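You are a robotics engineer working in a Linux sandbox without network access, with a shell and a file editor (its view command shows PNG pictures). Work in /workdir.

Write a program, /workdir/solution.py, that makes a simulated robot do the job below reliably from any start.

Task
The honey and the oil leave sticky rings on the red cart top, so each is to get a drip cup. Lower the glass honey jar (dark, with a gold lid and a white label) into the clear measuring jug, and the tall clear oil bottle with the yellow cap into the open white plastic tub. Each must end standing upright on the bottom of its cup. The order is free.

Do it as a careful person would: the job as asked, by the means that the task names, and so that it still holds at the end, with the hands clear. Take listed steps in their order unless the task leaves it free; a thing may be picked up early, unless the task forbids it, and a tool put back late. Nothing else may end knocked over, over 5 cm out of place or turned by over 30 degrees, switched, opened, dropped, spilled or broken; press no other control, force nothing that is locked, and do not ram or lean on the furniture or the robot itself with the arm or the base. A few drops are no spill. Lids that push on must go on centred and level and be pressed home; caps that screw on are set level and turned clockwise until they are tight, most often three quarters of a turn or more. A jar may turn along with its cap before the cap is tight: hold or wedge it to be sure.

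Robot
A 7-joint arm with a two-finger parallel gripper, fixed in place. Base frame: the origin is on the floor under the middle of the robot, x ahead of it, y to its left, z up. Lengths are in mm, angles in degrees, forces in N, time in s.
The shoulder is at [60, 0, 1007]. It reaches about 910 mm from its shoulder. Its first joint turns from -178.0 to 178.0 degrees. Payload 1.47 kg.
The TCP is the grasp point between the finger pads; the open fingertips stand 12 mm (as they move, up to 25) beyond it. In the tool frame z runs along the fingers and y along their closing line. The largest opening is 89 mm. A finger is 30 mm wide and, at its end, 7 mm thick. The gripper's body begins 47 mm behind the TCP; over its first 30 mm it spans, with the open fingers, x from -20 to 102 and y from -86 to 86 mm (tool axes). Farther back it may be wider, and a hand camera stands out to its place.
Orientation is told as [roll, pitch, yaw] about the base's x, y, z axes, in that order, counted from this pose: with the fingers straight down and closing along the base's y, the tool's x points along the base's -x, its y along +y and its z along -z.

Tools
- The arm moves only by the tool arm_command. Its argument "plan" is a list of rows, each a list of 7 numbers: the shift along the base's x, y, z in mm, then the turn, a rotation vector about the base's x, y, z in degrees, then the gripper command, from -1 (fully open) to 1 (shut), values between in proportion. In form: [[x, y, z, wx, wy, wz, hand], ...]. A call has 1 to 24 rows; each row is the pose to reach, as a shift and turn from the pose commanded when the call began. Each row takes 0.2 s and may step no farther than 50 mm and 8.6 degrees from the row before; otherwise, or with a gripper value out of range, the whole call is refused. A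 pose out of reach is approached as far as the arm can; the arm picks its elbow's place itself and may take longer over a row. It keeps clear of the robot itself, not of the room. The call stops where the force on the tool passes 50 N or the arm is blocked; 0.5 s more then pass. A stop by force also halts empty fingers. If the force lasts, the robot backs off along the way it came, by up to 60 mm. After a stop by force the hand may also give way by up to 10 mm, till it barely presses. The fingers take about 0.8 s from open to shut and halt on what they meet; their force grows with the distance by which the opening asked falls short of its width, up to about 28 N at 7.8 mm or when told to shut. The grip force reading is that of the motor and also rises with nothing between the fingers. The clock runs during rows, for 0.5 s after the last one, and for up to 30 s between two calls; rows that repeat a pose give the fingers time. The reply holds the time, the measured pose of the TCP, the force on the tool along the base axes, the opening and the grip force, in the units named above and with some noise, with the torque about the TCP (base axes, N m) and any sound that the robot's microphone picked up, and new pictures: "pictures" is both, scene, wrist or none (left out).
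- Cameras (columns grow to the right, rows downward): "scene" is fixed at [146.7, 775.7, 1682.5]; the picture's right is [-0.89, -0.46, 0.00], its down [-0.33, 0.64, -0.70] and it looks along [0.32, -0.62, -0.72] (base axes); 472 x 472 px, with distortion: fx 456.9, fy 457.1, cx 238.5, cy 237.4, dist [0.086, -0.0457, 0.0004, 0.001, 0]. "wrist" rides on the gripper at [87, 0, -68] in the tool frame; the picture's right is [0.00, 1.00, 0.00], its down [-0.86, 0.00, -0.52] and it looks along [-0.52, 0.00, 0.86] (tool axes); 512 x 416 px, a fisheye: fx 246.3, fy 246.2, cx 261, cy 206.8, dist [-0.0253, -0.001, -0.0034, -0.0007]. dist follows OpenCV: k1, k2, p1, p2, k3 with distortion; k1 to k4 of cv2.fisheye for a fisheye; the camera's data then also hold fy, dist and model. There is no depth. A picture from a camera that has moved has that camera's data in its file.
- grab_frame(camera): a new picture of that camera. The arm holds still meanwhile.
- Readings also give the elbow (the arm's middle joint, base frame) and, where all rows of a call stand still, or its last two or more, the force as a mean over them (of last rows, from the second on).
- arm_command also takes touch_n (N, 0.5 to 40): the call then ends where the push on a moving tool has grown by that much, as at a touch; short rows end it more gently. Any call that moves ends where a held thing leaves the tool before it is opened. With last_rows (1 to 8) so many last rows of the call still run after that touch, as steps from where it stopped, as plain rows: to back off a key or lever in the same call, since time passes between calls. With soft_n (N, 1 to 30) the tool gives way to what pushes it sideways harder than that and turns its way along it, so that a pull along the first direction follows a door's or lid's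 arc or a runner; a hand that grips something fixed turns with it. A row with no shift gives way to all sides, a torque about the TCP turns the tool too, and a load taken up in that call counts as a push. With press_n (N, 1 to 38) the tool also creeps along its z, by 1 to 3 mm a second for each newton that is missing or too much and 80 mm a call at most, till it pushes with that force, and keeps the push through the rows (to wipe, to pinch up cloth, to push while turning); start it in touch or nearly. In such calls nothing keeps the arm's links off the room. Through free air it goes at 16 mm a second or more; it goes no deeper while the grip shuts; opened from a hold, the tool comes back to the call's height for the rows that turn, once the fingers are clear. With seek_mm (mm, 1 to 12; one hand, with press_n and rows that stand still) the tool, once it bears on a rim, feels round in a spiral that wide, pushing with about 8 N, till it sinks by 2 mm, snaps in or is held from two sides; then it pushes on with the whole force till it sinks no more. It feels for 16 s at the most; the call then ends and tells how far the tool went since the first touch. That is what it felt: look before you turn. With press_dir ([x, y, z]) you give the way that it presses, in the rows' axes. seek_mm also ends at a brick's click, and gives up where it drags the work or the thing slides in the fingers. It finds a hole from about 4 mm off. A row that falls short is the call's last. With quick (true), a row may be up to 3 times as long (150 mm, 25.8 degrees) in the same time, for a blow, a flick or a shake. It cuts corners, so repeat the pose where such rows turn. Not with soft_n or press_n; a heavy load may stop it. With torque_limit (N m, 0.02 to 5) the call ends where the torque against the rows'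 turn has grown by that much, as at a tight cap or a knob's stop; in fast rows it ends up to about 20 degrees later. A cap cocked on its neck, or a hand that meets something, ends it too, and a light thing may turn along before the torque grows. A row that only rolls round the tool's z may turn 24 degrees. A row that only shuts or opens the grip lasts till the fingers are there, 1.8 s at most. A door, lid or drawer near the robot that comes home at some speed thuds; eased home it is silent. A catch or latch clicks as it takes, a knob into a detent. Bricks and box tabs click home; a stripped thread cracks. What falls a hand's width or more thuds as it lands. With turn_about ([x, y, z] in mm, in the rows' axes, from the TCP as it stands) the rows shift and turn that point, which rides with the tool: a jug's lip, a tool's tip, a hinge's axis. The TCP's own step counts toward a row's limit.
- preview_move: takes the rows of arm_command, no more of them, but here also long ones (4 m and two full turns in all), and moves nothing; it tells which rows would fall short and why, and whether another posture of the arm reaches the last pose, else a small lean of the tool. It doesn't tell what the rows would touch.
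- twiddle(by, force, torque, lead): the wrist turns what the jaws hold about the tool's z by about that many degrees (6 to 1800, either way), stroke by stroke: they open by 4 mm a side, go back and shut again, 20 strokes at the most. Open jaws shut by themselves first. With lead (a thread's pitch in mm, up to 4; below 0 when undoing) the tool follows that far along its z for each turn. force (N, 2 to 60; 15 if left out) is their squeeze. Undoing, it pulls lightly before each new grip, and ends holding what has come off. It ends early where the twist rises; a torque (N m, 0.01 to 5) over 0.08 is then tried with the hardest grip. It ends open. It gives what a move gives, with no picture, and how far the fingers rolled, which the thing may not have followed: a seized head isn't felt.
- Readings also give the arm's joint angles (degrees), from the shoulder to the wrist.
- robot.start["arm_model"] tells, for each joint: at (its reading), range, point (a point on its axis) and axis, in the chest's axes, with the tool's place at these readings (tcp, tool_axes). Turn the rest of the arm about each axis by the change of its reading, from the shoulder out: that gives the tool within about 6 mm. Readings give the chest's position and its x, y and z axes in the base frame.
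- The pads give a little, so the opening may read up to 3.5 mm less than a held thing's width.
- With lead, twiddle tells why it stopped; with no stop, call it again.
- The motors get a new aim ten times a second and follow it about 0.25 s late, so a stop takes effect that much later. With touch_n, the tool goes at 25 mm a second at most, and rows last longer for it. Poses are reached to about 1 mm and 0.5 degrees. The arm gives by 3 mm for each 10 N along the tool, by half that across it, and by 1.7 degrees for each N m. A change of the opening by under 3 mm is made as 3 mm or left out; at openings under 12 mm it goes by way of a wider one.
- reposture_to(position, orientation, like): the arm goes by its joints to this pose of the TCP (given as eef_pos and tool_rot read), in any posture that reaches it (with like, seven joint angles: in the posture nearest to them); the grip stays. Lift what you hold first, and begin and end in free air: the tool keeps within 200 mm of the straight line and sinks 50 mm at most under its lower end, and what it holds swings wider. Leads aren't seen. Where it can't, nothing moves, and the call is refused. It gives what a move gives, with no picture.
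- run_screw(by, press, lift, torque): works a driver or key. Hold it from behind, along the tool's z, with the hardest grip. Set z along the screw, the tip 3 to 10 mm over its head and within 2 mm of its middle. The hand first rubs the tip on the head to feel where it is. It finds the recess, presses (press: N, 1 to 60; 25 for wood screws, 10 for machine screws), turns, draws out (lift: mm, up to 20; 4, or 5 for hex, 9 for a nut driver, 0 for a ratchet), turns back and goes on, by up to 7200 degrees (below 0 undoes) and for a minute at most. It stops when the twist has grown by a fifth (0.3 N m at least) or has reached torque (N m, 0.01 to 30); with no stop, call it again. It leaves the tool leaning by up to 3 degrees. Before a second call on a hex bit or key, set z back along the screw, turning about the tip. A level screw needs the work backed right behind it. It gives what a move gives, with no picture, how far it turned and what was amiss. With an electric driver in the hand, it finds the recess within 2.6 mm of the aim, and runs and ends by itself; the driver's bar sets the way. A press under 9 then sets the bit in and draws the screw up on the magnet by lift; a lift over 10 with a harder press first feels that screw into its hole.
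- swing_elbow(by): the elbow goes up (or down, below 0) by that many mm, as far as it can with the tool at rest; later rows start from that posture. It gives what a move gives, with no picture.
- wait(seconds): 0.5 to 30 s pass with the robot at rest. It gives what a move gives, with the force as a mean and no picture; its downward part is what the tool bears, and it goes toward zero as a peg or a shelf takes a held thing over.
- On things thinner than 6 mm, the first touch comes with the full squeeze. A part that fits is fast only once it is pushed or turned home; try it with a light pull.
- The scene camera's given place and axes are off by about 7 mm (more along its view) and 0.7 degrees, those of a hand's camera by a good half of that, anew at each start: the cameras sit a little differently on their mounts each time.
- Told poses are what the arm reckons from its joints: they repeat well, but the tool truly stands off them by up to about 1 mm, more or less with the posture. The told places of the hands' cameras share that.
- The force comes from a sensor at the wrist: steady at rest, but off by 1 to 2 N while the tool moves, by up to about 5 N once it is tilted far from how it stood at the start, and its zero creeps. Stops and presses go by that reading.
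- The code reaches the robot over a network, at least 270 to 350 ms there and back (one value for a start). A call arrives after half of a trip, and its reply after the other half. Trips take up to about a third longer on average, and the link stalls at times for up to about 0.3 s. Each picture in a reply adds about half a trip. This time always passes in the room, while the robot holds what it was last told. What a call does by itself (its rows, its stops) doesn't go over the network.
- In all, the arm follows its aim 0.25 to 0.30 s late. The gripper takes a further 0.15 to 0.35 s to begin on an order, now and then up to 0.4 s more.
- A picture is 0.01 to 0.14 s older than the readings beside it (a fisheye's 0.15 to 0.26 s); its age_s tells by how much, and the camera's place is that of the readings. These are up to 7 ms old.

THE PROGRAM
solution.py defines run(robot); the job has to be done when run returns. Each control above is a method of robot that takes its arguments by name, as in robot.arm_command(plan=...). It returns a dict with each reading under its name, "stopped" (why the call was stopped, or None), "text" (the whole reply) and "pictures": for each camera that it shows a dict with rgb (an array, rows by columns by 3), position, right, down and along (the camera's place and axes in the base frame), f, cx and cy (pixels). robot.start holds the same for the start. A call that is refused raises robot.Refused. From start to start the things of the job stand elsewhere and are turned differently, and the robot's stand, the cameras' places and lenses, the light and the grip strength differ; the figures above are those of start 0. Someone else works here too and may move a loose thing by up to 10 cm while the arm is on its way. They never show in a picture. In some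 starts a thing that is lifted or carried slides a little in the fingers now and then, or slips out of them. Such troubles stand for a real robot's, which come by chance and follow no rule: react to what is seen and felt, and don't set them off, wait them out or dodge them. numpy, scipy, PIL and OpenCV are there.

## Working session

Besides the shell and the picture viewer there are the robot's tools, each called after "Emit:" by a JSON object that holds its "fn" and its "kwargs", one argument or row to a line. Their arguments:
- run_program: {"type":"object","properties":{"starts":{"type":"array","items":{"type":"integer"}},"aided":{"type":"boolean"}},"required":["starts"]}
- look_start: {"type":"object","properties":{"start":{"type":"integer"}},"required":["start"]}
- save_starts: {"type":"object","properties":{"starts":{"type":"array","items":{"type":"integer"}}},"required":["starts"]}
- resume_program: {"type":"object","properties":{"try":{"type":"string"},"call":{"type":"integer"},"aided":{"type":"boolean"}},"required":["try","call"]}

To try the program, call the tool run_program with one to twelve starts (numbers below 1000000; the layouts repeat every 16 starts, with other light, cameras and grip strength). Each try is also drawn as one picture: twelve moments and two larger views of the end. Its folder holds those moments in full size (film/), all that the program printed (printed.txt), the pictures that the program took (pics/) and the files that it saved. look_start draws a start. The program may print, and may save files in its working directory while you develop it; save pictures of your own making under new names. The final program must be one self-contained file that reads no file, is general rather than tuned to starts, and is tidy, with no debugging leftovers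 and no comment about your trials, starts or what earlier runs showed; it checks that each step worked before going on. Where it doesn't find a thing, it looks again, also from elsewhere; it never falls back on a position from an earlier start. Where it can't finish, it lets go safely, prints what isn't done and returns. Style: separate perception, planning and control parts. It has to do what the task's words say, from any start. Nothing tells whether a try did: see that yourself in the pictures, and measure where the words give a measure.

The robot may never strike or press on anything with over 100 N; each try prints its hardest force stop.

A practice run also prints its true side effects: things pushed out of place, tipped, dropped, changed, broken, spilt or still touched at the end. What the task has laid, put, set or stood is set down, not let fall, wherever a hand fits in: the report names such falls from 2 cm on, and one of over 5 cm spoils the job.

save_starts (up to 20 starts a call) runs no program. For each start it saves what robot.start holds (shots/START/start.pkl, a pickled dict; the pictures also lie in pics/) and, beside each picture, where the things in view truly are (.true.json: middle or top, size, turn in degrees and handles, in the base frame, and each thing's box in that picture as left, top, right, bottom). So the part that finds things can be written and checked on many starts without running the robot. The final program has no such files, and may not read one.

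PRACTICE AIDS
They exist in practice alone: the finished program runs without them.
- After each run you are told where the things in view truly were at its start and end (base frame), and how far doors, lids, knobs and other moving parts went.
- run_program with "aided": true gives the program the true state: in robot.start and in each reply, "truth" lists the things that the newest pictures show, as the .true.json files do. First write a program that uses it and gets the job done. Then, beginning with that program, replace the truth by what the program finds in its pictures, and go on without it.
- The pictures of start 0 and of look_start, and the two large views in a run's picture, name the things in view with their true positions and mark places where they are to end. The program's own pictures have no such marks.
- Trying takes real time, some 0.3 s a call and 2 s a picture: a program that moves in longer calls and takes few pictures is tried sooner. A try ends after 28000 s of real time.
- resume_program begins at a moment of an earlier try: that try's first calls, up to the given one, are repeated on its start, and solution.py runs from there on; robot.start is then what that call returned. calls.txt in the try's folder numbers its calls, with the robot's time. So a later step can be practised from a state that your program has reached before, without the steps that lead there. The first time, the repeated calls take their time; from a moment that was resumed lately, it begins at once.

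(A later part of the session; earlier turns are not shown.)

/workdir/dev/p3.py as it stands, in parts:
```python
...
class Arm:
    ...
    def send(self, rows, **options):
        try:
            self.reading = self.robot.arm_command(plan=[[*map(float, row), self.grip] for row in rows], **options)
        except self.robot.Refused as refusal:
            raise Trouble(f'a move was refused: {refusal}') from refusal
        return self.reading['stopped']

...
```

View /workdir/runs/011_start17/film.png

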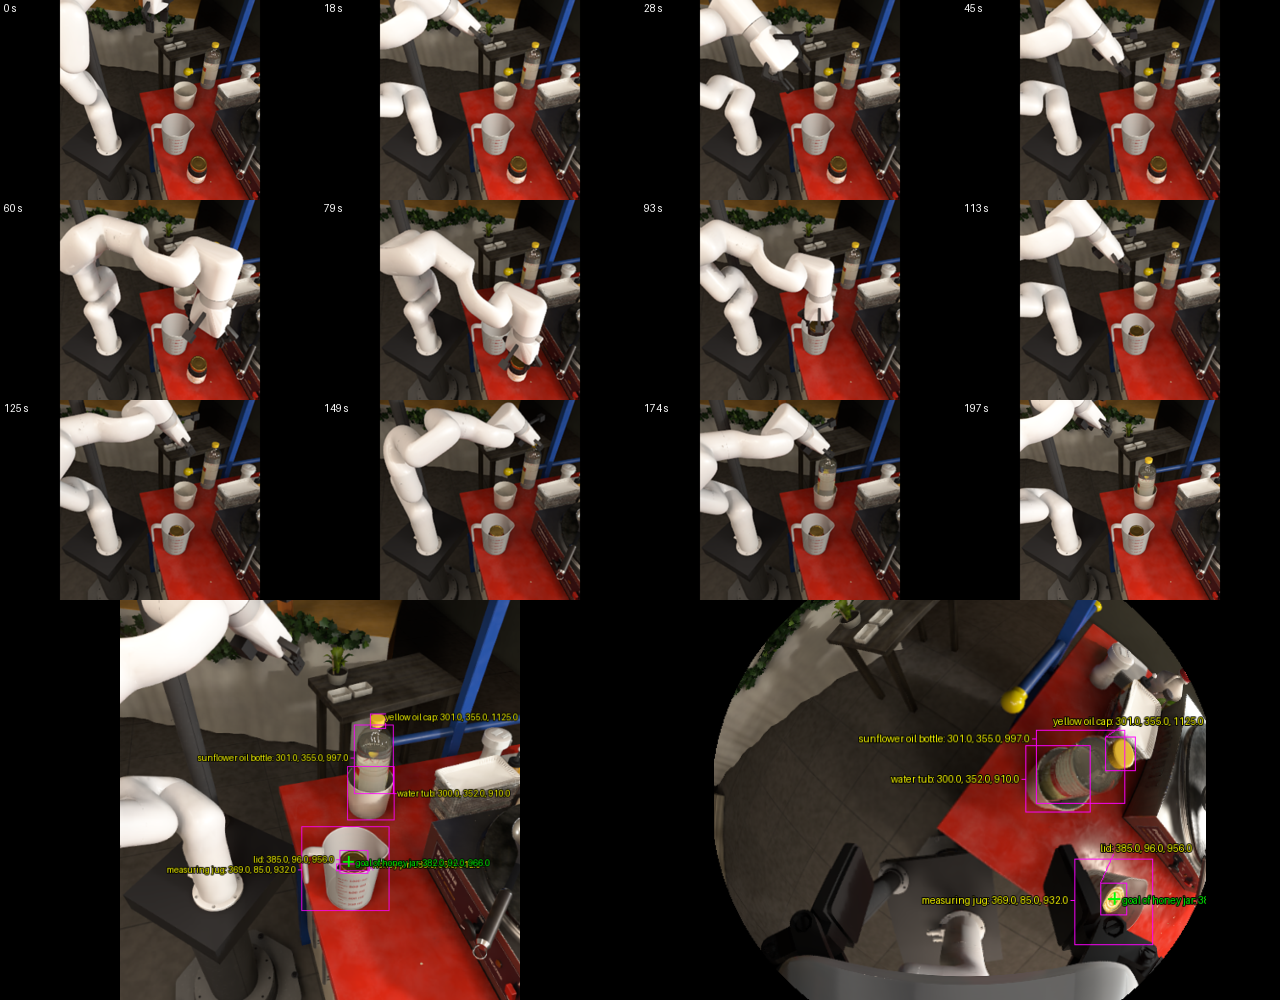

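Emit:
{"fn": "run_program", "kwargs": {
  "starts": [112,114,115,116,118,122,11,126],
  "aided": true
}}

```text
start 112: the program ran to its end; ended at 272 s after 135 calls; force stops 0; side effects: none; picture: runs/012_start112/film.png
truly, at the start (base frame, mm): honey jar middle [598.0, 50.0, 908.0], turned -99.0 degrees; measuring jug middle [405.0, 105.0, 932.0], turned 145.0 degrees; sunflower oil bottle middle [457.0, 594.0, 993.0], turned -123.0 degrees; water tub middle [400.0, 371.0, 910.0], turned -144.0 degrees; lid middle [598.0, 50.0, 952.0], turned -99.0 degrees
truly, at the end (base frame, mm): honey jar middle [420.0, 92.0, 912.0], turned -67.0 degrees; measuring jug middle [405.0, 105.0, 932.0], turned 145.0 degrees; sunflower oil bottle middle [403.0, 371.0, 997.0], turned -132.0 degrees; water tub middle [400.0, 371.0, 910.0], turned -144.0 degrees; yellow oil cap middle [403.0, 371.0, 1125.0], turned -132.0 degrees; lid middle [420.0, 92.0, 956.0], turned -67.0 degrees
truly, parts that move: thermostat dial turns from 0 (shut) to 240 (open) degrees: 0 at the start, 0 to 0 on the way, 0 at the end; griddle power switch turns from -14 (shut) to 14 (open) degrees: -14 at the start, -14 to -14 on the way, -14 at the end
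The honey jar stands in the measuring jug.
The oil bottle stands in the white tub.

start 114: the program ran to its end; ended at 840 s after 451 calls; force stops 0; side effects: none; picture: runs/012_start114/film.png
truly, at the start (base frame, mm): honey jar middle [539.0, -127.0, 908.0], turned -61.0 degrees; measuring jug middle [428.0, 104.0, 932.0], turned 71.0 degrees; sunflower oil bottle middle [409.0, 492.0, 993.0], turned 164.0 degrees; water tub middle [194.0, 264.0, 910.0], turned -20.0 degrees; lid middle [539.0, -127.0, 952.0], turned -61.0 degrees; ladle middle [694.0, 102.0, 1046.0], turned -95.0 degrees; thermostat dial middle [666.0, 52.0, 933.0], turned to 0.0 degrees (shut 0.0, open 240.0)
truly, at the end (base frame, mm): measuring jug middle [428.0, 103.0, 932.0], turned 70.0 degrees; sunflower oil bottle middle [419.0, 483.0, 993.0], turned 155.0 degrees; water tub middle [194.0, 264.0, 910.0], turned -20.0 degrees; yellow oil cap middle [419.0, 483.0, 1122.0], turned 155.0 degrees; paper tray middle [566.0, 429.0, 981.0], turned -41.0 degrees; paper tray middle [566.0, 429.0, 979.0], turned -41.0 degrees; paper tray middle [566.0, 429.0, 977.0], turned -41.0 degrees; paper tray middle [566.0, 429.0, 975.0], turned -41.0 degrees; paper tray middle [566.0, 429.0, 973.0], turned -41.0 degrees; paper tray middle [566.0, 429.0, 971.0], turned -41.0 degrees; paper tray pack middle [566.0, 429.0, 940.0], turned -41.0 degrees; white sugar lid middle [566.0, 588.0, 994.0], turned 66.0 degrees; black nozzle cap middle [630.0, 525.0, 1002.0], turned 67.0 degrees; brown vanilla cap middle [677.0, 485.0, 1009.0], turned 68.0 degrees; paper tray pack middle [566.0, 429.0, 887.0], turned -41.0 degrees; sugar jar middle [566.0, 588.0, 928.0], turned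 66.0 degrees
truly, parts that move: thermostat dial turns from 0 (shut) to 240 (open) degrees: 0 at the start, 0 to 0 on the way, 0 at the end; griddle power switch turns from -14 (shut) to 14 (open) degrees: -14 at the start, -14 to -14 on the way, -14 at the end
The honey jar stands in the measuring jug.
oil bottle: the white tub is no longer where it was
oil bottle: the white tub is no longer where it was
oil bottle: the white tub is no longer where it was
oil bottle: the white tub is no longer where it was
oil bottle: the white tub is no longer where it was
oil bottle: the white tub is no longer where it was
oil bottle: the white tub is no longer where it was
Not done: the oil bottle is not in the white tub.

start 115: the program ran to its end; ended at 275 s after 143 calls; force stops 0; side effects: none; picture: runs/012_start115/film.png
truly, at the start (base frame, mm): honey jar middle [698.0, -54.0, 908.0], turned -155.0 degrees; measuring jug middle [434.0, 176.0, 932.0], turned 119.0 degrees; sunflower oil bottle middle [439.0, 502.0, 993.0], turned 36.0 degrees; water tub middle [291.0, 335.0, 910.0], turned -6.0 degrees
truly, at the end (base frame, mm): honey jar middle [444.0, 160.0, 912.0], turned -136.0 degrees; measuring jug middle [434.0, 176.0, 932.0], turned 119.0 degrees; sunflower oil bottle middle [292.0, 336.0, 997.0], turned 38.0 degrees; water tub middle [291.0, 335.0, 910.0], turned -6.0 degrees; yellow oil cap middle [292.0, 336.0, 1125.0], turned 38.0 degrees; lid middle [444.0, 160.0, 956.0], turned -136.0 degrees
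truly, parts that move: thermostat dial turns from 0 (shut) to 240 (open) degrees: 0 at the start, 0 to 0 on the way, 0 at the end; griddle power switch turns from -14 (shut) to 14 (open) degrees: -14 at the start, -14 to -14 on the way, -14 at the end
The honey jar stands in the measuring jug.
The oil bottle stands in the white tub.

start 116: the program ran to its end; ended at 899 s after 488 calls; force stops 0; side effects: none; picture: runs/012_start116/film.png
truly, at the start (base frame, mm): honey jar middle [753.0, -74.0, 908.0], turned 48.0 degrees; measuring jug middle [357.0, 171.0, 932.0], turned -131.0 degrees; sunflower oil bottle middle [409.0, 452.0, 993.0], turned -92.0 degrees; water tub middle [261.0, 347.0, 910.0], turned -165.0 degrees; yellow oil cap middle [409.0, 452.0, 1122.0], turned -92.0 degrees
truly, at the end (base frame, mm): honey jar middle [367.0, 185.0, 912.0], turned 89.0 degrees; measuring jug middle [357.0, 171.0, 932.0], turned -131.0 degrees; sunflower oil bottle middle [412.0, 447.0, 993.0], turned -93.0 degrees; water tub middle [261.0, 347.0, 910.0], turned -165.0 degrees; yellow oil cap middle [412.0, 447.0, 1122.0], turned -93.0 degrees; lid middle [367.0, 185.0, 956.0], turned 89.0 degrees; paper tray middle [602.0, 465.0, 981.0], turned -41.0 degrees; paper tray middle [602.0, 465.0, 979.0], turned -41.0 degrees; paper tray middle [602.0, 465.0, 973.0], turned -41.0 degrees; paper tray pack middle [602.0, 465.0, 940.0], turned -41.0 degrees; white sugar lid middle [601.0, 623.0, 994.0], turned 66.0 degrees; paper tray pack middle [602.0, 465.0, 887.0], turned -41.0 degrees; black nozzle cap middle [665.0, 560.0, 1002.0], turned 67.0 degrees; brown vanilla cap middle [713.0, 520.0, 1009.0], turned 68.0 degrees
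truly, parts that move: thermostat dial turns from 0 (shut) to 240 (open) degrees: 0 at the start, 0 to 0 on the way, 0 at the end; griddle power switch turns from -14 (shut) to 14 (open) degrees: -14 at the start, -14 to -14 on the way, -14 at the end
The honey jar stands in the measuring jug.
oil bottle: the white tub is no longer where it was
oil bottle: the white tub is no longer where it was
oil bottle: the white tub is no longer where it was
oil bottle: the white tub is no longer where it was
oil bottle: the white tub is no longer where it was
oil bottle: the white tub is no longer where it was
oil bottle: the white tub is no longer where it was
Not done: the oil bottle is not in the white tub.

start 118: the program ran to its end; ended at 997 s after 545 calls; force stops 0; side effects: none; picture: runs/012_start118/film.png
truly, at the start (base frame, mm): honey jar middle [574.0, 89.0, 908.0], turned -3.0 degrees; measuring jug middle [414.0, 175.0, 932.0], turned 42.0 degrees; sunflower oil bottle middle [437.0, 526.0, 993.0], turned -146.0 degrees; water tub middle [283.0, 290.0, 910.0], turned -117.0 degrees; yellow oil cap middle [437.0, 526.0, 1122.0], turned -146.0 degrees
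truly, at the end (base frame, mm): honey jar middle [541.0, 22.0, 908.0], turned -11.0 degrees; measuring jug middle [414.0, 175.0, 932.0], turned 42.0 degrees; sunflower oil bottle middle [458.0, 511.0, 993.0], turned -155.0 degrees; water tub middle [283.0, 290.0, 910.0], turned -117.0 degrees; yellow oil cap middle [458.0, 511.0, 1122.0], turned -155.0 degrees; paper tray middle [602.0, 465.0, 981.0], turned -41.0 degrees; paper tray middle [602.0, 465.0, 979.0], turned -41.0 degrees; paper tray middle [602.0, 465.0, 977.0], turned -41.0 degrees; paper tray middle [602.0, 465.0, 975.0], turned -41.0 degrees; paper tray middle [602.0, 465.0, 973.0], turned -41.0 degrees; paper tray middle [602.0, 465.0, 971.0], turned -41.0 degrees; white sugar lid middle [601.0, 623.0, 994.0], turned 66.0 degrees; black nozzle cap middle [665.0, 560.0, 1002.0], turned 67.0 degrees; paper tray pack middle [602.0, 465.0, 940.0], turned -41.0 degrees; brown vanilla cap middle [713.0, 520.0, 1009.0], turned 68.0 degrees; sugar jar middle [601.0, 623.0, 928.0], turned 66.0 degrees
truly, parts that move: thermostat dial turns from 0 (shut) to 240 (open) degrees: 0 at the start, 0 to 0 on the way, 0 at the end; griddle power switch turns from -14 (shut) to 14 (open) degrees: -14 at the start, -14 to -14 on the way, -14 at the end
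honey jar: the honey jar is no longer where it was
honey jar: the honey jar is no longer where it was
honey jar: the honey jar is no longer where it was
honey jar: the honey jar is no longer where it was
honey jar: the honey jar is no longer where it was
honey jar: the honey jar is no longer where it was
Not done: the honey jar is not in the measuring jug.
oil bottle: the white tub is no longer where it was
oil bottle: the white tub is no longer where it was
oil bottle: the white tub is no longer where it was
oil bottle: the white tub is no longer where it was
oil bottle: the white tub is no longer where it was
oil bottle: the white tub is no longer where it was
oil bottle: the arm stopped: stopped in row 8: the held thing left the tool; the commanded pose is now the measured one
Not done: the oil bottle is not in the white tub.

start 122: the program crashed; ended at 356 s after 195 calls; force stops 0; side effects: oil bottle/cap is still touched; picture: runs/012_start122/film.png
truly, at the start (base frame, mm): honey jar middle [648.0, -158.0, 908.0], turned 149.0 degrees; measuring jug middle [458.0, 155.0, 932.0], turned 57.0 degrees; sunflower oil bottle middle [481.0, 575.0, 993.0], turned -164.0 degrees; water tub middle [348.0, 412.0, 910.0], turned -106.0 degrees; yellow oil cap middle [481.0, 575.0, 1122.0], turned -164.0 degrees
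truly, at the end (base frame, mm): honey jar middle [446.0, 140.0, 912.0], turned 168.0 degrees; measuring jug middle [458.0, 155.0, 932.0], turned 57.0 degrees; sunflower oil bottle middle [485.0, 574.0, 993.0], turned -164.0 degrees; water tub middle [348.0, 412.0, 910.0], turned -106.0 degrees; yellow oil cap middle [485.0, 574.0, 1122.0], turned -164.0 degrees; white sugar lid middle [601.0, 623.0, 994.0], turned 66.0 degrees; paper tray middle [602.0, 465.0, 981.0], turned -41.0 degrees; paper tray middle [602.0, 465.0, 979.0], turned -41.0 degrees; paper tray middle [602.0, 465.0, 975.0], turned -41.0 degrees; paper tray middle [602.0, 465.0, 973.0], turned -41.0 degrees; black nozzle cap middle [665.0, 560.0, 1002.0], turned 67.0 degrees; paper tray pack middle [602.0, 465.0, 940.0], turned -41.0 degrees; sugar jar middle [601.0, 623.0, 928.0], turned 66.0 degrees; brown vanilla cap middle [713.0, 520.0, 1009.0], turned 68.0 degrees; caramel sauce bottle middle [665.0, 560.0, 921.0], turned 67.0 degrees; paper tray pack middle [602.0, 465.0, 887.0], turned -41.0 degrees
truly, parts that move: thermostat dial turns from 0 (shut) to 240 (open) degrees: 0 at the start, 0 to 0 on the way, 0 at the end; griddle power switch turns from -14 (shut) to 14 (open) degrees: -14 at the start, -14 to -14 on the way, -14 at the end
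honey jar: the honey jar is no longer where it was
The honey jar stands in the measuring jug.
oil bottle: the white tub is no longer where it was
oil bottle: the arm fell short of its goal
Traceback (most recent call last):
  File "solution.py", line 1004, in stand_in_cup
    if transfer() and self.stands_in_cup(kind):
       ~~~~~~~~^^
  File "solution.py", line 989, in move_bottle
    self.pick(grasp)
    ~~~~~~~~~^^^^^^^
  File "solution.py", line 1061, in g
    r = f(*a, **k)
  File "solution.py", line 886, in pick
    self.carry(grasp.pose.shifted(FETCH_LIFT * UP), 30.0)
    ~~~~~~~~~~^^^^^^^^^^^^^^^^^^^^^^^^^^^^^^^^^^^^^^^^^^^
  File "solution.py", line 865, in carry
    self.arm.move(goal, speed)
    ~~~~~~~~~~~~~^^^^^^^^^^^^^
  File "solution.py", line 741, in move
    self.check_arrival(goal, self.follow([between(start, goal, share, curved) for share in shares]))
    ~~~~~~~~~~~~~~~~~~^^^^^^^^^^^^^^^^^^^^^^^^^^^^^^^^^^^^^^^^^^^^^^^^^^^^^^^^^^^^^^^^^^^^^^^^^^^^^^
  File "solution.py", line 731, in check_arrival
    raise Trouble('the arm fell short of its goal')
<run_path>.Trouble: the arm fell short of its goal

During handling of the above exception, another exception occurred:

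Traceback (most recent call last):
  File "solution.py", line 1083, in run
    try: _run(_Proxy(robot))
         ~~~~^^^^^^^^^^^^^^^
  File "solution.py", line 1021, in run
    Job(robot).run()
    ~~~~~~~~~~~~~~^^
  File "solution.py", line 1015, in run
    done = self.stand_in_cup(kind)
  File "solution.py", line 1008, in stand_in_cup
    self.recover()
    ~~~~~~~~~~~~^^
  File "solution.py", line 1061, in g
    r = f(*a, **k)
  File "solution.py", line 923, in recover
    self.set_down(grasp.pose, grasp.opening)
    ~~~~~~~~~~~~~^^^^^^^^^^^^^^^^^^^^^^^^^^^
  File "solution.py", line 1061, in g
    r = f(*a, **k)
  File "solution.py", line 897, in set_down
    raise Trouble(f'the {grasp.kind.name} met something on its way down')
<run_path>.Trouble: the oil bottle met something on its way down

start 11: the program ran to its end; ended at 577 s after 318 calls; force stops 0; side effects: none; picture: runs/012_start11/film.png
truly, at the start (base frame, mm): honey jar middle [400.0, -654.0, 908.0], turned -126.0 degrees; measuring jug middle [337.0, -200.0, 932.0], turned 11.0 degrees; sunflower oil bottle middle [634.0, 25.0, 993.0], turned -149.0 degrees; water tub middle [337.0, -9.0, 910.0], turned -100.0 degrees
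truly, at the end (base frame, mm): measuring jug middle [338.0, -200.0, 932.0], turned 11.0 degrees; sunflower oil bottle middle [643.0, 9.0, 993.0], turned -149.0 degrees; water tub middle [337.0, -9.0, 910.0], turned -100.0 degrees; yellow oil cap middle [643.0, 9.0, 1122.0], turned -149.0 degrees; paper tray middle [704.0, -147.0, 981.0], turned -86.0 degrees; paper tray middle [704.0, -147.0, 979.0], turned -86.0 degrees; paper tray middle [704.0, -147.0, 977.0], turned -86.0 degrees; paper tray middle [704.0, -147.0, 973.0], turned -86.0 degrees; white sugar lid middle [816.0, -35.0, 994.0], turned 21.0 degrees; paper tray pack middle [704.0, -147.0, 940.0], turned -86.0 degrees; black nozzle cap middle [817.0, -125.0, 1002.0], turned 22.0 degrees; brown vanilla cap middle [822.0, -187.0, 1009.0], turned 23.0 degrees; paper tray pack middle [704.0, -147.0, 887.0], turned -86.0 degrees; sugar jar middle [816.0, -35.0, 928.0], turned 21.0 degrees; caramel sauce bottle middle [817.0, -125.0, 921.0], turned 22.0 degrees; vanilla bottle middle [822.0, -187.0, 937.0], turned 23.0 degrees
truly, parts that move: thermostat dial turns from 0 (shut) to 240 (open) degrees: 0 at the start, 0 to 0 on the way, 0 at the end; griddle power switch turns from -14 (shut) to 14 (open) degrees: -14 at the start, -14 to -14 on the way, -14 at the end; right cart cupboard door turns from 0 (shut) to 108 (open) degrees: 0 at the start, 0 to 0 on the way, 0 at the end
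The honey jar stands in the measuring jug.
oil bottle: the white tub is no longer where it was
oil bottle: the white tub is no longer where it was
oil bottle: the arm stopped: stopped in row 5: the held thing left the tool; the commanded pose is now the measured one
oil bottle: the arm stopped: stopped in row 8: the held thing left the tool; the commanded pose is now the measured one
oil bottle: the arm stopped: stopped in row 12: the arm was blocked (forearm on something outside); the commanded pose is now the measured one
oil bottle: the arm stopped: stopped in row 9: the arm was blocked (forearm on something outside); the commanded pose is now the measured one
oil bottle: the arm stopped: stopped in row 13: the arm was blocked (forearm on something outside); the commanded pose is now the measured one
Not done: the oil bottle is not in the white tub.

start 126: the program ran to its end; ended at 749 s after 402 calls; force stops 0; side effects: none; picture: runs/012_start126/film.png
truly, at the start (base frame, mm): honey jar middle [694.0, -85.0, 908.0], turned 31.0 degrees; measuring jug middle [359.0, 152.0, 932.0], turned 128.0 degrees; sunflower oil bottle middle [382.0, 569.0, 993.0], turned -96.0 degrees; water tub middle [218.0, 314.0, 910.0], turned 48.0 degrees; ladle middle [659.0, 137.0, 1046.0], turned -95.0 degrees
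truly, at the end (base frame, mm): honey jar middle [370.0, 136.0, 912.0], turned 63.0 degrees; measuring jug middle [359.0, 152.0, 932.0], turned 128.0 degrees; sunflower oil bottle middle [381.0, 573.0, 993.0], turned -93.0 degrees; water tub middle [218.0, 314.0, 910.0], turned 48.0 degrees; yellow oil cap middle [381.0, 573.0, 1122.0], turned -93.0 degrees; paper tray middle [531.0, 465.0, 981.0], turned -41.0 degrees; paper tray middle [531.0, 465.0, 979.0], turned -41.0 degrees; paper tray middle [531.0, 465.0, 973.0], turned -41.0 degrees; white sugar lid middle [531.0, 623.0, 994.0], turned 66.0 degrees; paper tray pack middle [531.0, 465.0, 940.0], turned -41.0 degrees; black nozzle cap middle [595.0, 560.0, 1002.0], turned 67.0 degrees; brown vanilla cap middle [642.0, 520.0, 1009.0], turned 68.0 degrees; sugar jar middle [531.0, 623.0, 928.0], turned 66.0 degrees; paper tray pack middle [531.0, 465.0, 887.0], turned -41.0 degrees; caramel sauce bottle middle [595.0, 560.0, 921.0], turned 67.0 degrees; vanilla bottle middle [642.0, 520.0, 937.0], turned 68.0 degrees
truly, parts that move: thermostat dial turns from 0 (shut) to 240 (open) degrees: 0 at the start, 0 to 0 on the way, 0 at the end; griddle power switch turns from -14 (shut) to 14 (open) degrees: -14 at the start, -14 to -14 on the way, -14 at the end
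The honey jar stands in the measuring jug.
oil bottle: the arm stopped: stopped in row 8: the held thing left the tool; the commanded pose is now the measured one
oil bottle: the arm stopped: stopped in row 9: the held thing left the tool; the commanded pose is now the measured one
oil bottle: the white tub is no longer where it was
oil bottle: the white tub is no longer where it was
oil bottle: the white tub is no longer where it was
oil bottle: the white tub is no longer where it was
oil bottle: the hand does not bear the weight of the oil bottle
Not done: the oil bottle is not in the white tub.
```

```bash
cd /workdir; f=runs/012_start11/trace.txt; n=$(grep -n "locate  white tub" $f | head -1 | cut -d: -f1); tail -n +$n $f | grep -E "arm_command|PRINT|>>" | sed 's/arm_command//; s/F=\[[^]]*\]//; s/stopped in row//' | cut -c1-150 | awk 'NR>108' | head -90
```

```text
   #243  n=6 t=448.6 p=[482.9, 120.4, 1248.9]  gap=88.8 q=[-67, 61, 143, 106, -67, 98, 43] 
>> pick  Grasp([642.3  11. ] sw=0 lean=45)
   #245  n=6 t=451.6 p=[556.4, 9.1, 1209.2]  gap=88.8 q=[-78, 71, 137, 116, -83, 90, 47] 
   #246  n=3 t=453.5 p=[556.3, 9.3, 1209.1]  gap=69.6 q=[-78, 71, 137, 116, -83, 90, 47] 
   #248  n=10 t=457.0 p=[590.2, 10.3, 1173.8]  gap=69.6 q=[-76, 73, 130, 116, -88, 86, 47] 
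   #250  n=13 t=461.1 p=[633.4, 10.6, 1131.1]  gap=69.6 q=[-73, 75, 123, 116, -95, 81, 48] 
   #253  n=3 t=465.3 p=[633.3, 10.9, 1131.4]  gap=31.7 q=[-73, 75, 123, 116, -95, 80, 47] 
   #254  n=4 t=467.2 p=[633.3, 10.5, 1147.9]  gap=31.7 q=[-72, 73, 124, 113, -93, 82, 47] 
   #256  n=16 t=471.0 p=[633.3, 10.4, 1219.5]  gap=0.0 q=[-68, 67, 128, 102, -88, 86, 42]  8: the held thing left the tool; the commanded pose is 
PRINT oil bottle: the arm stopped:  8: the held thing left the tool; the commanded pose is now the measured one
>> recover 
   #257  n=3 t=472.8 p=[633.4, 10.4, 1219.4]  gap=36.8 q=[-68, 67, 128, 102, -88, 86, 42] 
   #258  n=3 t=475.1 p=[633.4, 10.4, 1219.5]  gap=88.8 q=[-68, 67, 128, 102, -88, 86, 42] 
>> locate  white tub
   #259  n=13 t=478.7 p=[321.9, 97.8, 1199.6]  gap=88.8 q=[-78, 76, 163, 131, -53, 105, 52] 
   #261  n=6 t=481.3 p=[340.3, -10.0, 1200.1]  gap=88.8 q=[-90, 79, 164, 129, -57, 113, 57] 
   #263  n=6 t=483.9 p=[314.2, -116.4, 1199.9]  gap=88.8 q=[-102, 82, 166, 128, -62, 122, 61] 
>> locate  oil bottle
   #265  n=8 t=487.2 p=[491.1, -100.0, 1249.1]  gap=88.8 q=[-84, 67, 146, 104, -76, 110, 47] 
   #267  n=6 t=489.8 p=[541.9, 8.8, 1248.5]  gap=88.8 q=[-70, 64, 139, 100, -76, 103, 43] 
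   #269  n=6 t=492.4 p=[486.3, 116.9, 1249.0]  gap=88.8 q=[-64, 63, 143, 106, -70, 101, 44] 
>> pick  Grasp([644.    6.6] sw=0 lean=45)
   #271  n=6 t=495.3 p=[556.9, 5.2, 1209.5]  gap=88.8 q=[-75, 74, 138, 116, -86, 93, 47] 
   #272  n=3 t=497.2 p=[556.7, 5.4, 1209.5]  gap=69.6 q=[-75, 74, 138, 116, -86, 93, 47] 
   #274  n=11 t=500.9 p=[592.3, 6.0, 1173.5]  gap=69.6 q=[-74, 76, 132, 116, -92, 90, 48] 
   #276  n=12 t=505.0 p=[631.5, 7.7, 1140.4]  gap=69.6 q=[-71, 77, 125, 115, -97, 84, 47]  12: the arm was blocked (forearm on something outside);
PRINT oil bottle: the arm stopped:  12: the arm was blocked (forearm on something outside); the commanded pose is now the measured one
>> recover 
   #277  n=10 t=507.9 p=[556.6, 5.4, 1209.2]  gap=69.6 q=[-76, 73, 138, 116, -86, 93, 47] 
   #278  n=3 t=509.8 p=[556.6, 5.3, 1209.2]  gap=88.8 q=[-76, 73, 138, 116, -86, 93, 47] 
>> locate  white tub
   #279  n=11 t=512.9 p=[322.6, 97.3, 1200.1]  gap=88.8 q=[-77, 77, 163, 130, -54, 106, 52] 
   #281  n=6 t=515.5 p=[340.0, -10.0, 1199.9]  gap=88.8 q=[-89, 80, 164, 129, -58, 114, 57] 
   #283  n=6 t=518.1 p=[314.2, -116.1, 1199.6]  gap=88.8 q=[-101, 82, 166, 128, -62, 123, 62] 
>> locate  oil bottle
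   #285  n=8 t=521.3 p=[492.1, -103.5, 1249.5]  gap=88.8 q=[-83, 68, 146, 104, -77, 111, 46] 
   #287  n=6 t=523.9 p=[543.6, 5.5, 1249.0]  gap=88.8 q=[-70, 64, 140, 100, -77, 104, 43] 
   #289  n=6 t=526.5 p=[488.5, 113.9, 1248.5]  gap=88.8 q=[-63, 64, 144, 106, -71, 102, 45] 
>> pick  Grasp([643.9   6.9] sw=0 lean=45)
   #291  n=6 t=529.3 p=[557.6, 5.7, 1208.7]  gap=88.8 q=[-74, 75, 138, 116, -87, 95, 47] 
   #292  n=3 t=531.3 p=[557.4, 6.0, 1208.7]  gap=69.6 q=[-74, 75, 138, 116, -87, 95, 47] 
   #294  n=10 t=534.8 p=[592.5, 5.6, 1174.3]  gap=69.6 q=[-73, 77, 132, 116, -92, 90, 47] 
   #296  n=13 t=538.8 p=[614.6, 6.8, 1157.4]  gap=69.6 q=[-73, 75, 127, 116, -94, 85, 47]  9: the arm was blocked (forearm on something outside); 
PRINT oil bottle: the arm stopped:  9: the arm was blocked (forearm on something outside); the commanded pose is now the measured one
>> recover 
   #297  n=8 t=541.3 p=[557.3, 6.1, 1208.9]  gap=69.6 q=[-77, 72, 137, 116, -84, 91, 46] 
   #298  n=3 t=543.2 p=[557.4, 6.0, 1208.9]  gap=88.8 q=[-77, 72, 137, 116, -84, 91, 46] 
>> locate  white tub
   #299  n=11 t=546.3 p=[322.0, 98.0, 1199.7]  gap=88.8 q=[-78, 76, 163, 130, -53, 106, 52] 
   #301  n=6 t=549.0 p=[340.0, -10.5, 1200.4]  gap=88.8 q=[-90, 79, 164, 129, -58, 113, 57] 
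   #303  n=6 t=551.6 p=[315.3, -116.5, 1199.6]  gap=88.8 q=[-101, 82, 166, 128, -62, 122, 62] 
>> locate  oil bottle
   #305  n=8 t=554.9 p=[491.0, -103.3, 1249.0]  gap=88.8 q=[-84, 68, 146, 105, -77, 110, 47] 
   #307  n=6 t=557.5 p=[543.9, 5.9, 1249.1]  gap=88.8 q=[-70, 64, 139, 99, -76, 104, 43] 
   #309  n=6 t=560.2 p=[488.6, 113.9, 1249.2]  gap=88.8 q=[-64, 63, 143, 106, -70, 102, 44] 
>> pick  Grasp([643.9   7. ] sw=0 lean=45)
   #311  n=6 t=563.0 p=[557.7, 5.6, 1208.3]  gap=88.8 q=[-75, 75, 138, 116, -87, 94, 48] 
   #312  n=3 t=565.2 p=[557.5, 5.8, 1208.5]  gap=69.6 q=[-75, 75, 138, 116, -87, 94, 48] 
   #314  n=10 t=568.6 p=[592.1, 6.9, 1173.6]  gap=69.6 q=[-74, 76, 132, 116, -91, 89, 47] 
   #316  n=13 t=572.5 p=[625.9, 5.9, 1146.4]  gap=69.6 q=[-72, 77, 126, 116, -97, 85, 47]  13: the arm was blocked (forearm on something outside);
PRINT oil bottle: the arm stopped:  13: the arm was blocked (forearm on something outside); the commanded pose is now the measured one
>> recover 
   #317  n=9 t=575.2 p=[558.7, 5.8, 1207.3]  gap=69.6 q=[-75, 74, 138, 116, -86, 93, 48] 
   #318  n=3 t=577.1 p=[558.8, 5.9, 1207.1]  gap=88.8 q=[-75, 74, 138, 116, -86, 93, 48] 
PRINT Not done: the oil bottle is not in the white tub.
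```

View /workdir/runs/012_start11/film.png

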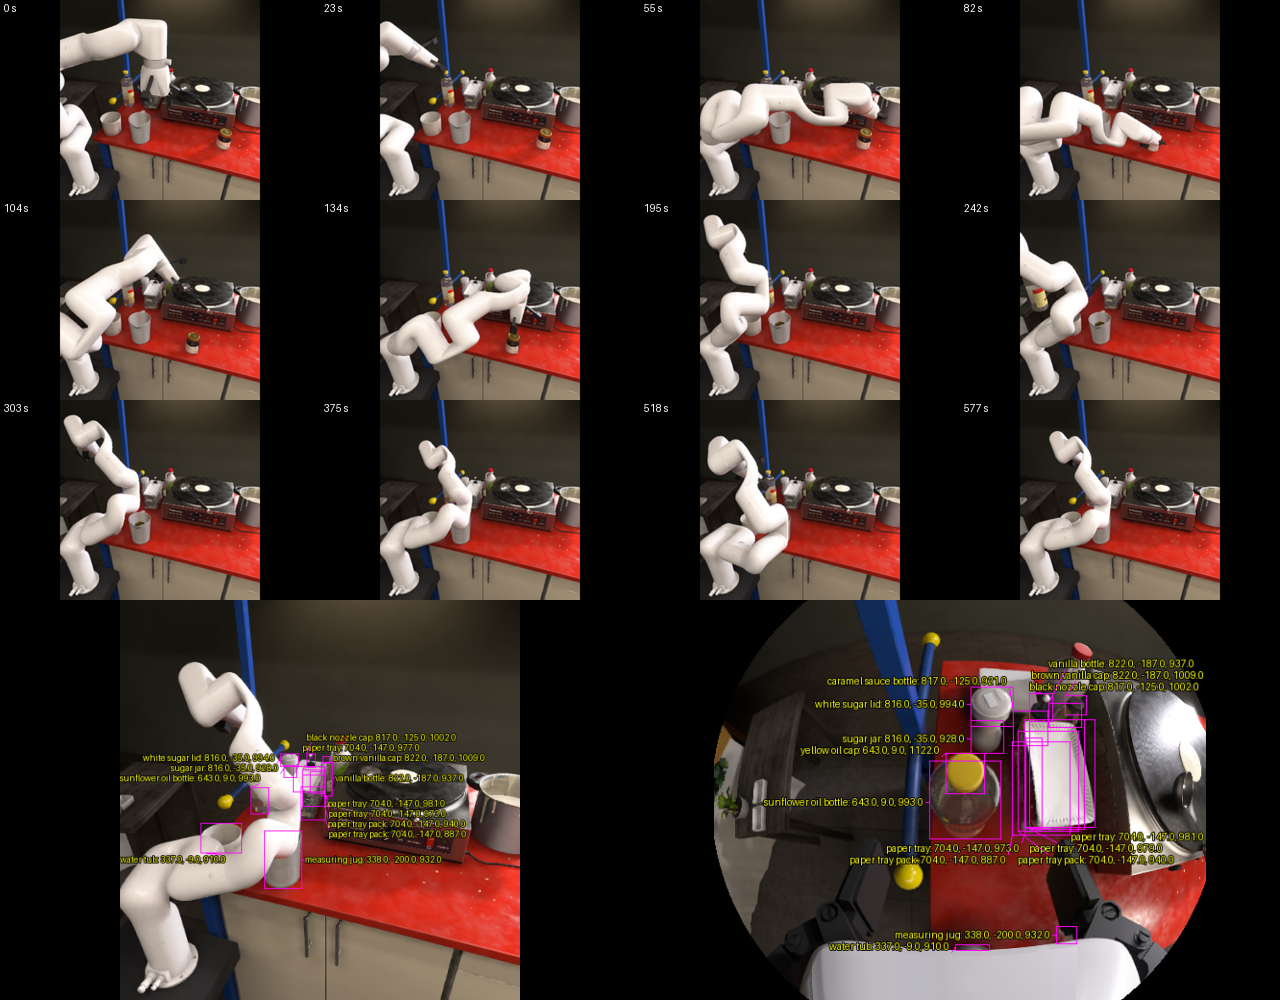

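```bash
cd /workdir && ls && wc -l dev/*.py && cat dev/build.sh
```

```text
__pycache__
dev
pics
runs
shots
solution.py
start0
w
    61 dev/base.py
    22 dev/cam.py
  1021 dev/clean.py
    14 dev/data.py
    65 dev/dbg.py
    36 dev/e1.py
    43 dev/e2.py
    42 dev/e3.py
    24 dev/e4.py
    41 dev/e5.py
    14 dev/mont.py
   135 dev/p0.py
   336 dev/p1.py
    33 dev/p1b.py
   214 dev/p2.py
   336 dev/p3.py
  2437 total
#!/bin/bash
cd /workdir/dev
cat p0.py p1.py p2.py p3.py > clean.py
if [ "$1" = final ]; then cp clean.py ../solution.py; else cat clean.py dbg.py > ../solution.py; fi
python -m py_compile ../solution.py && wc -l ../solution.py
```

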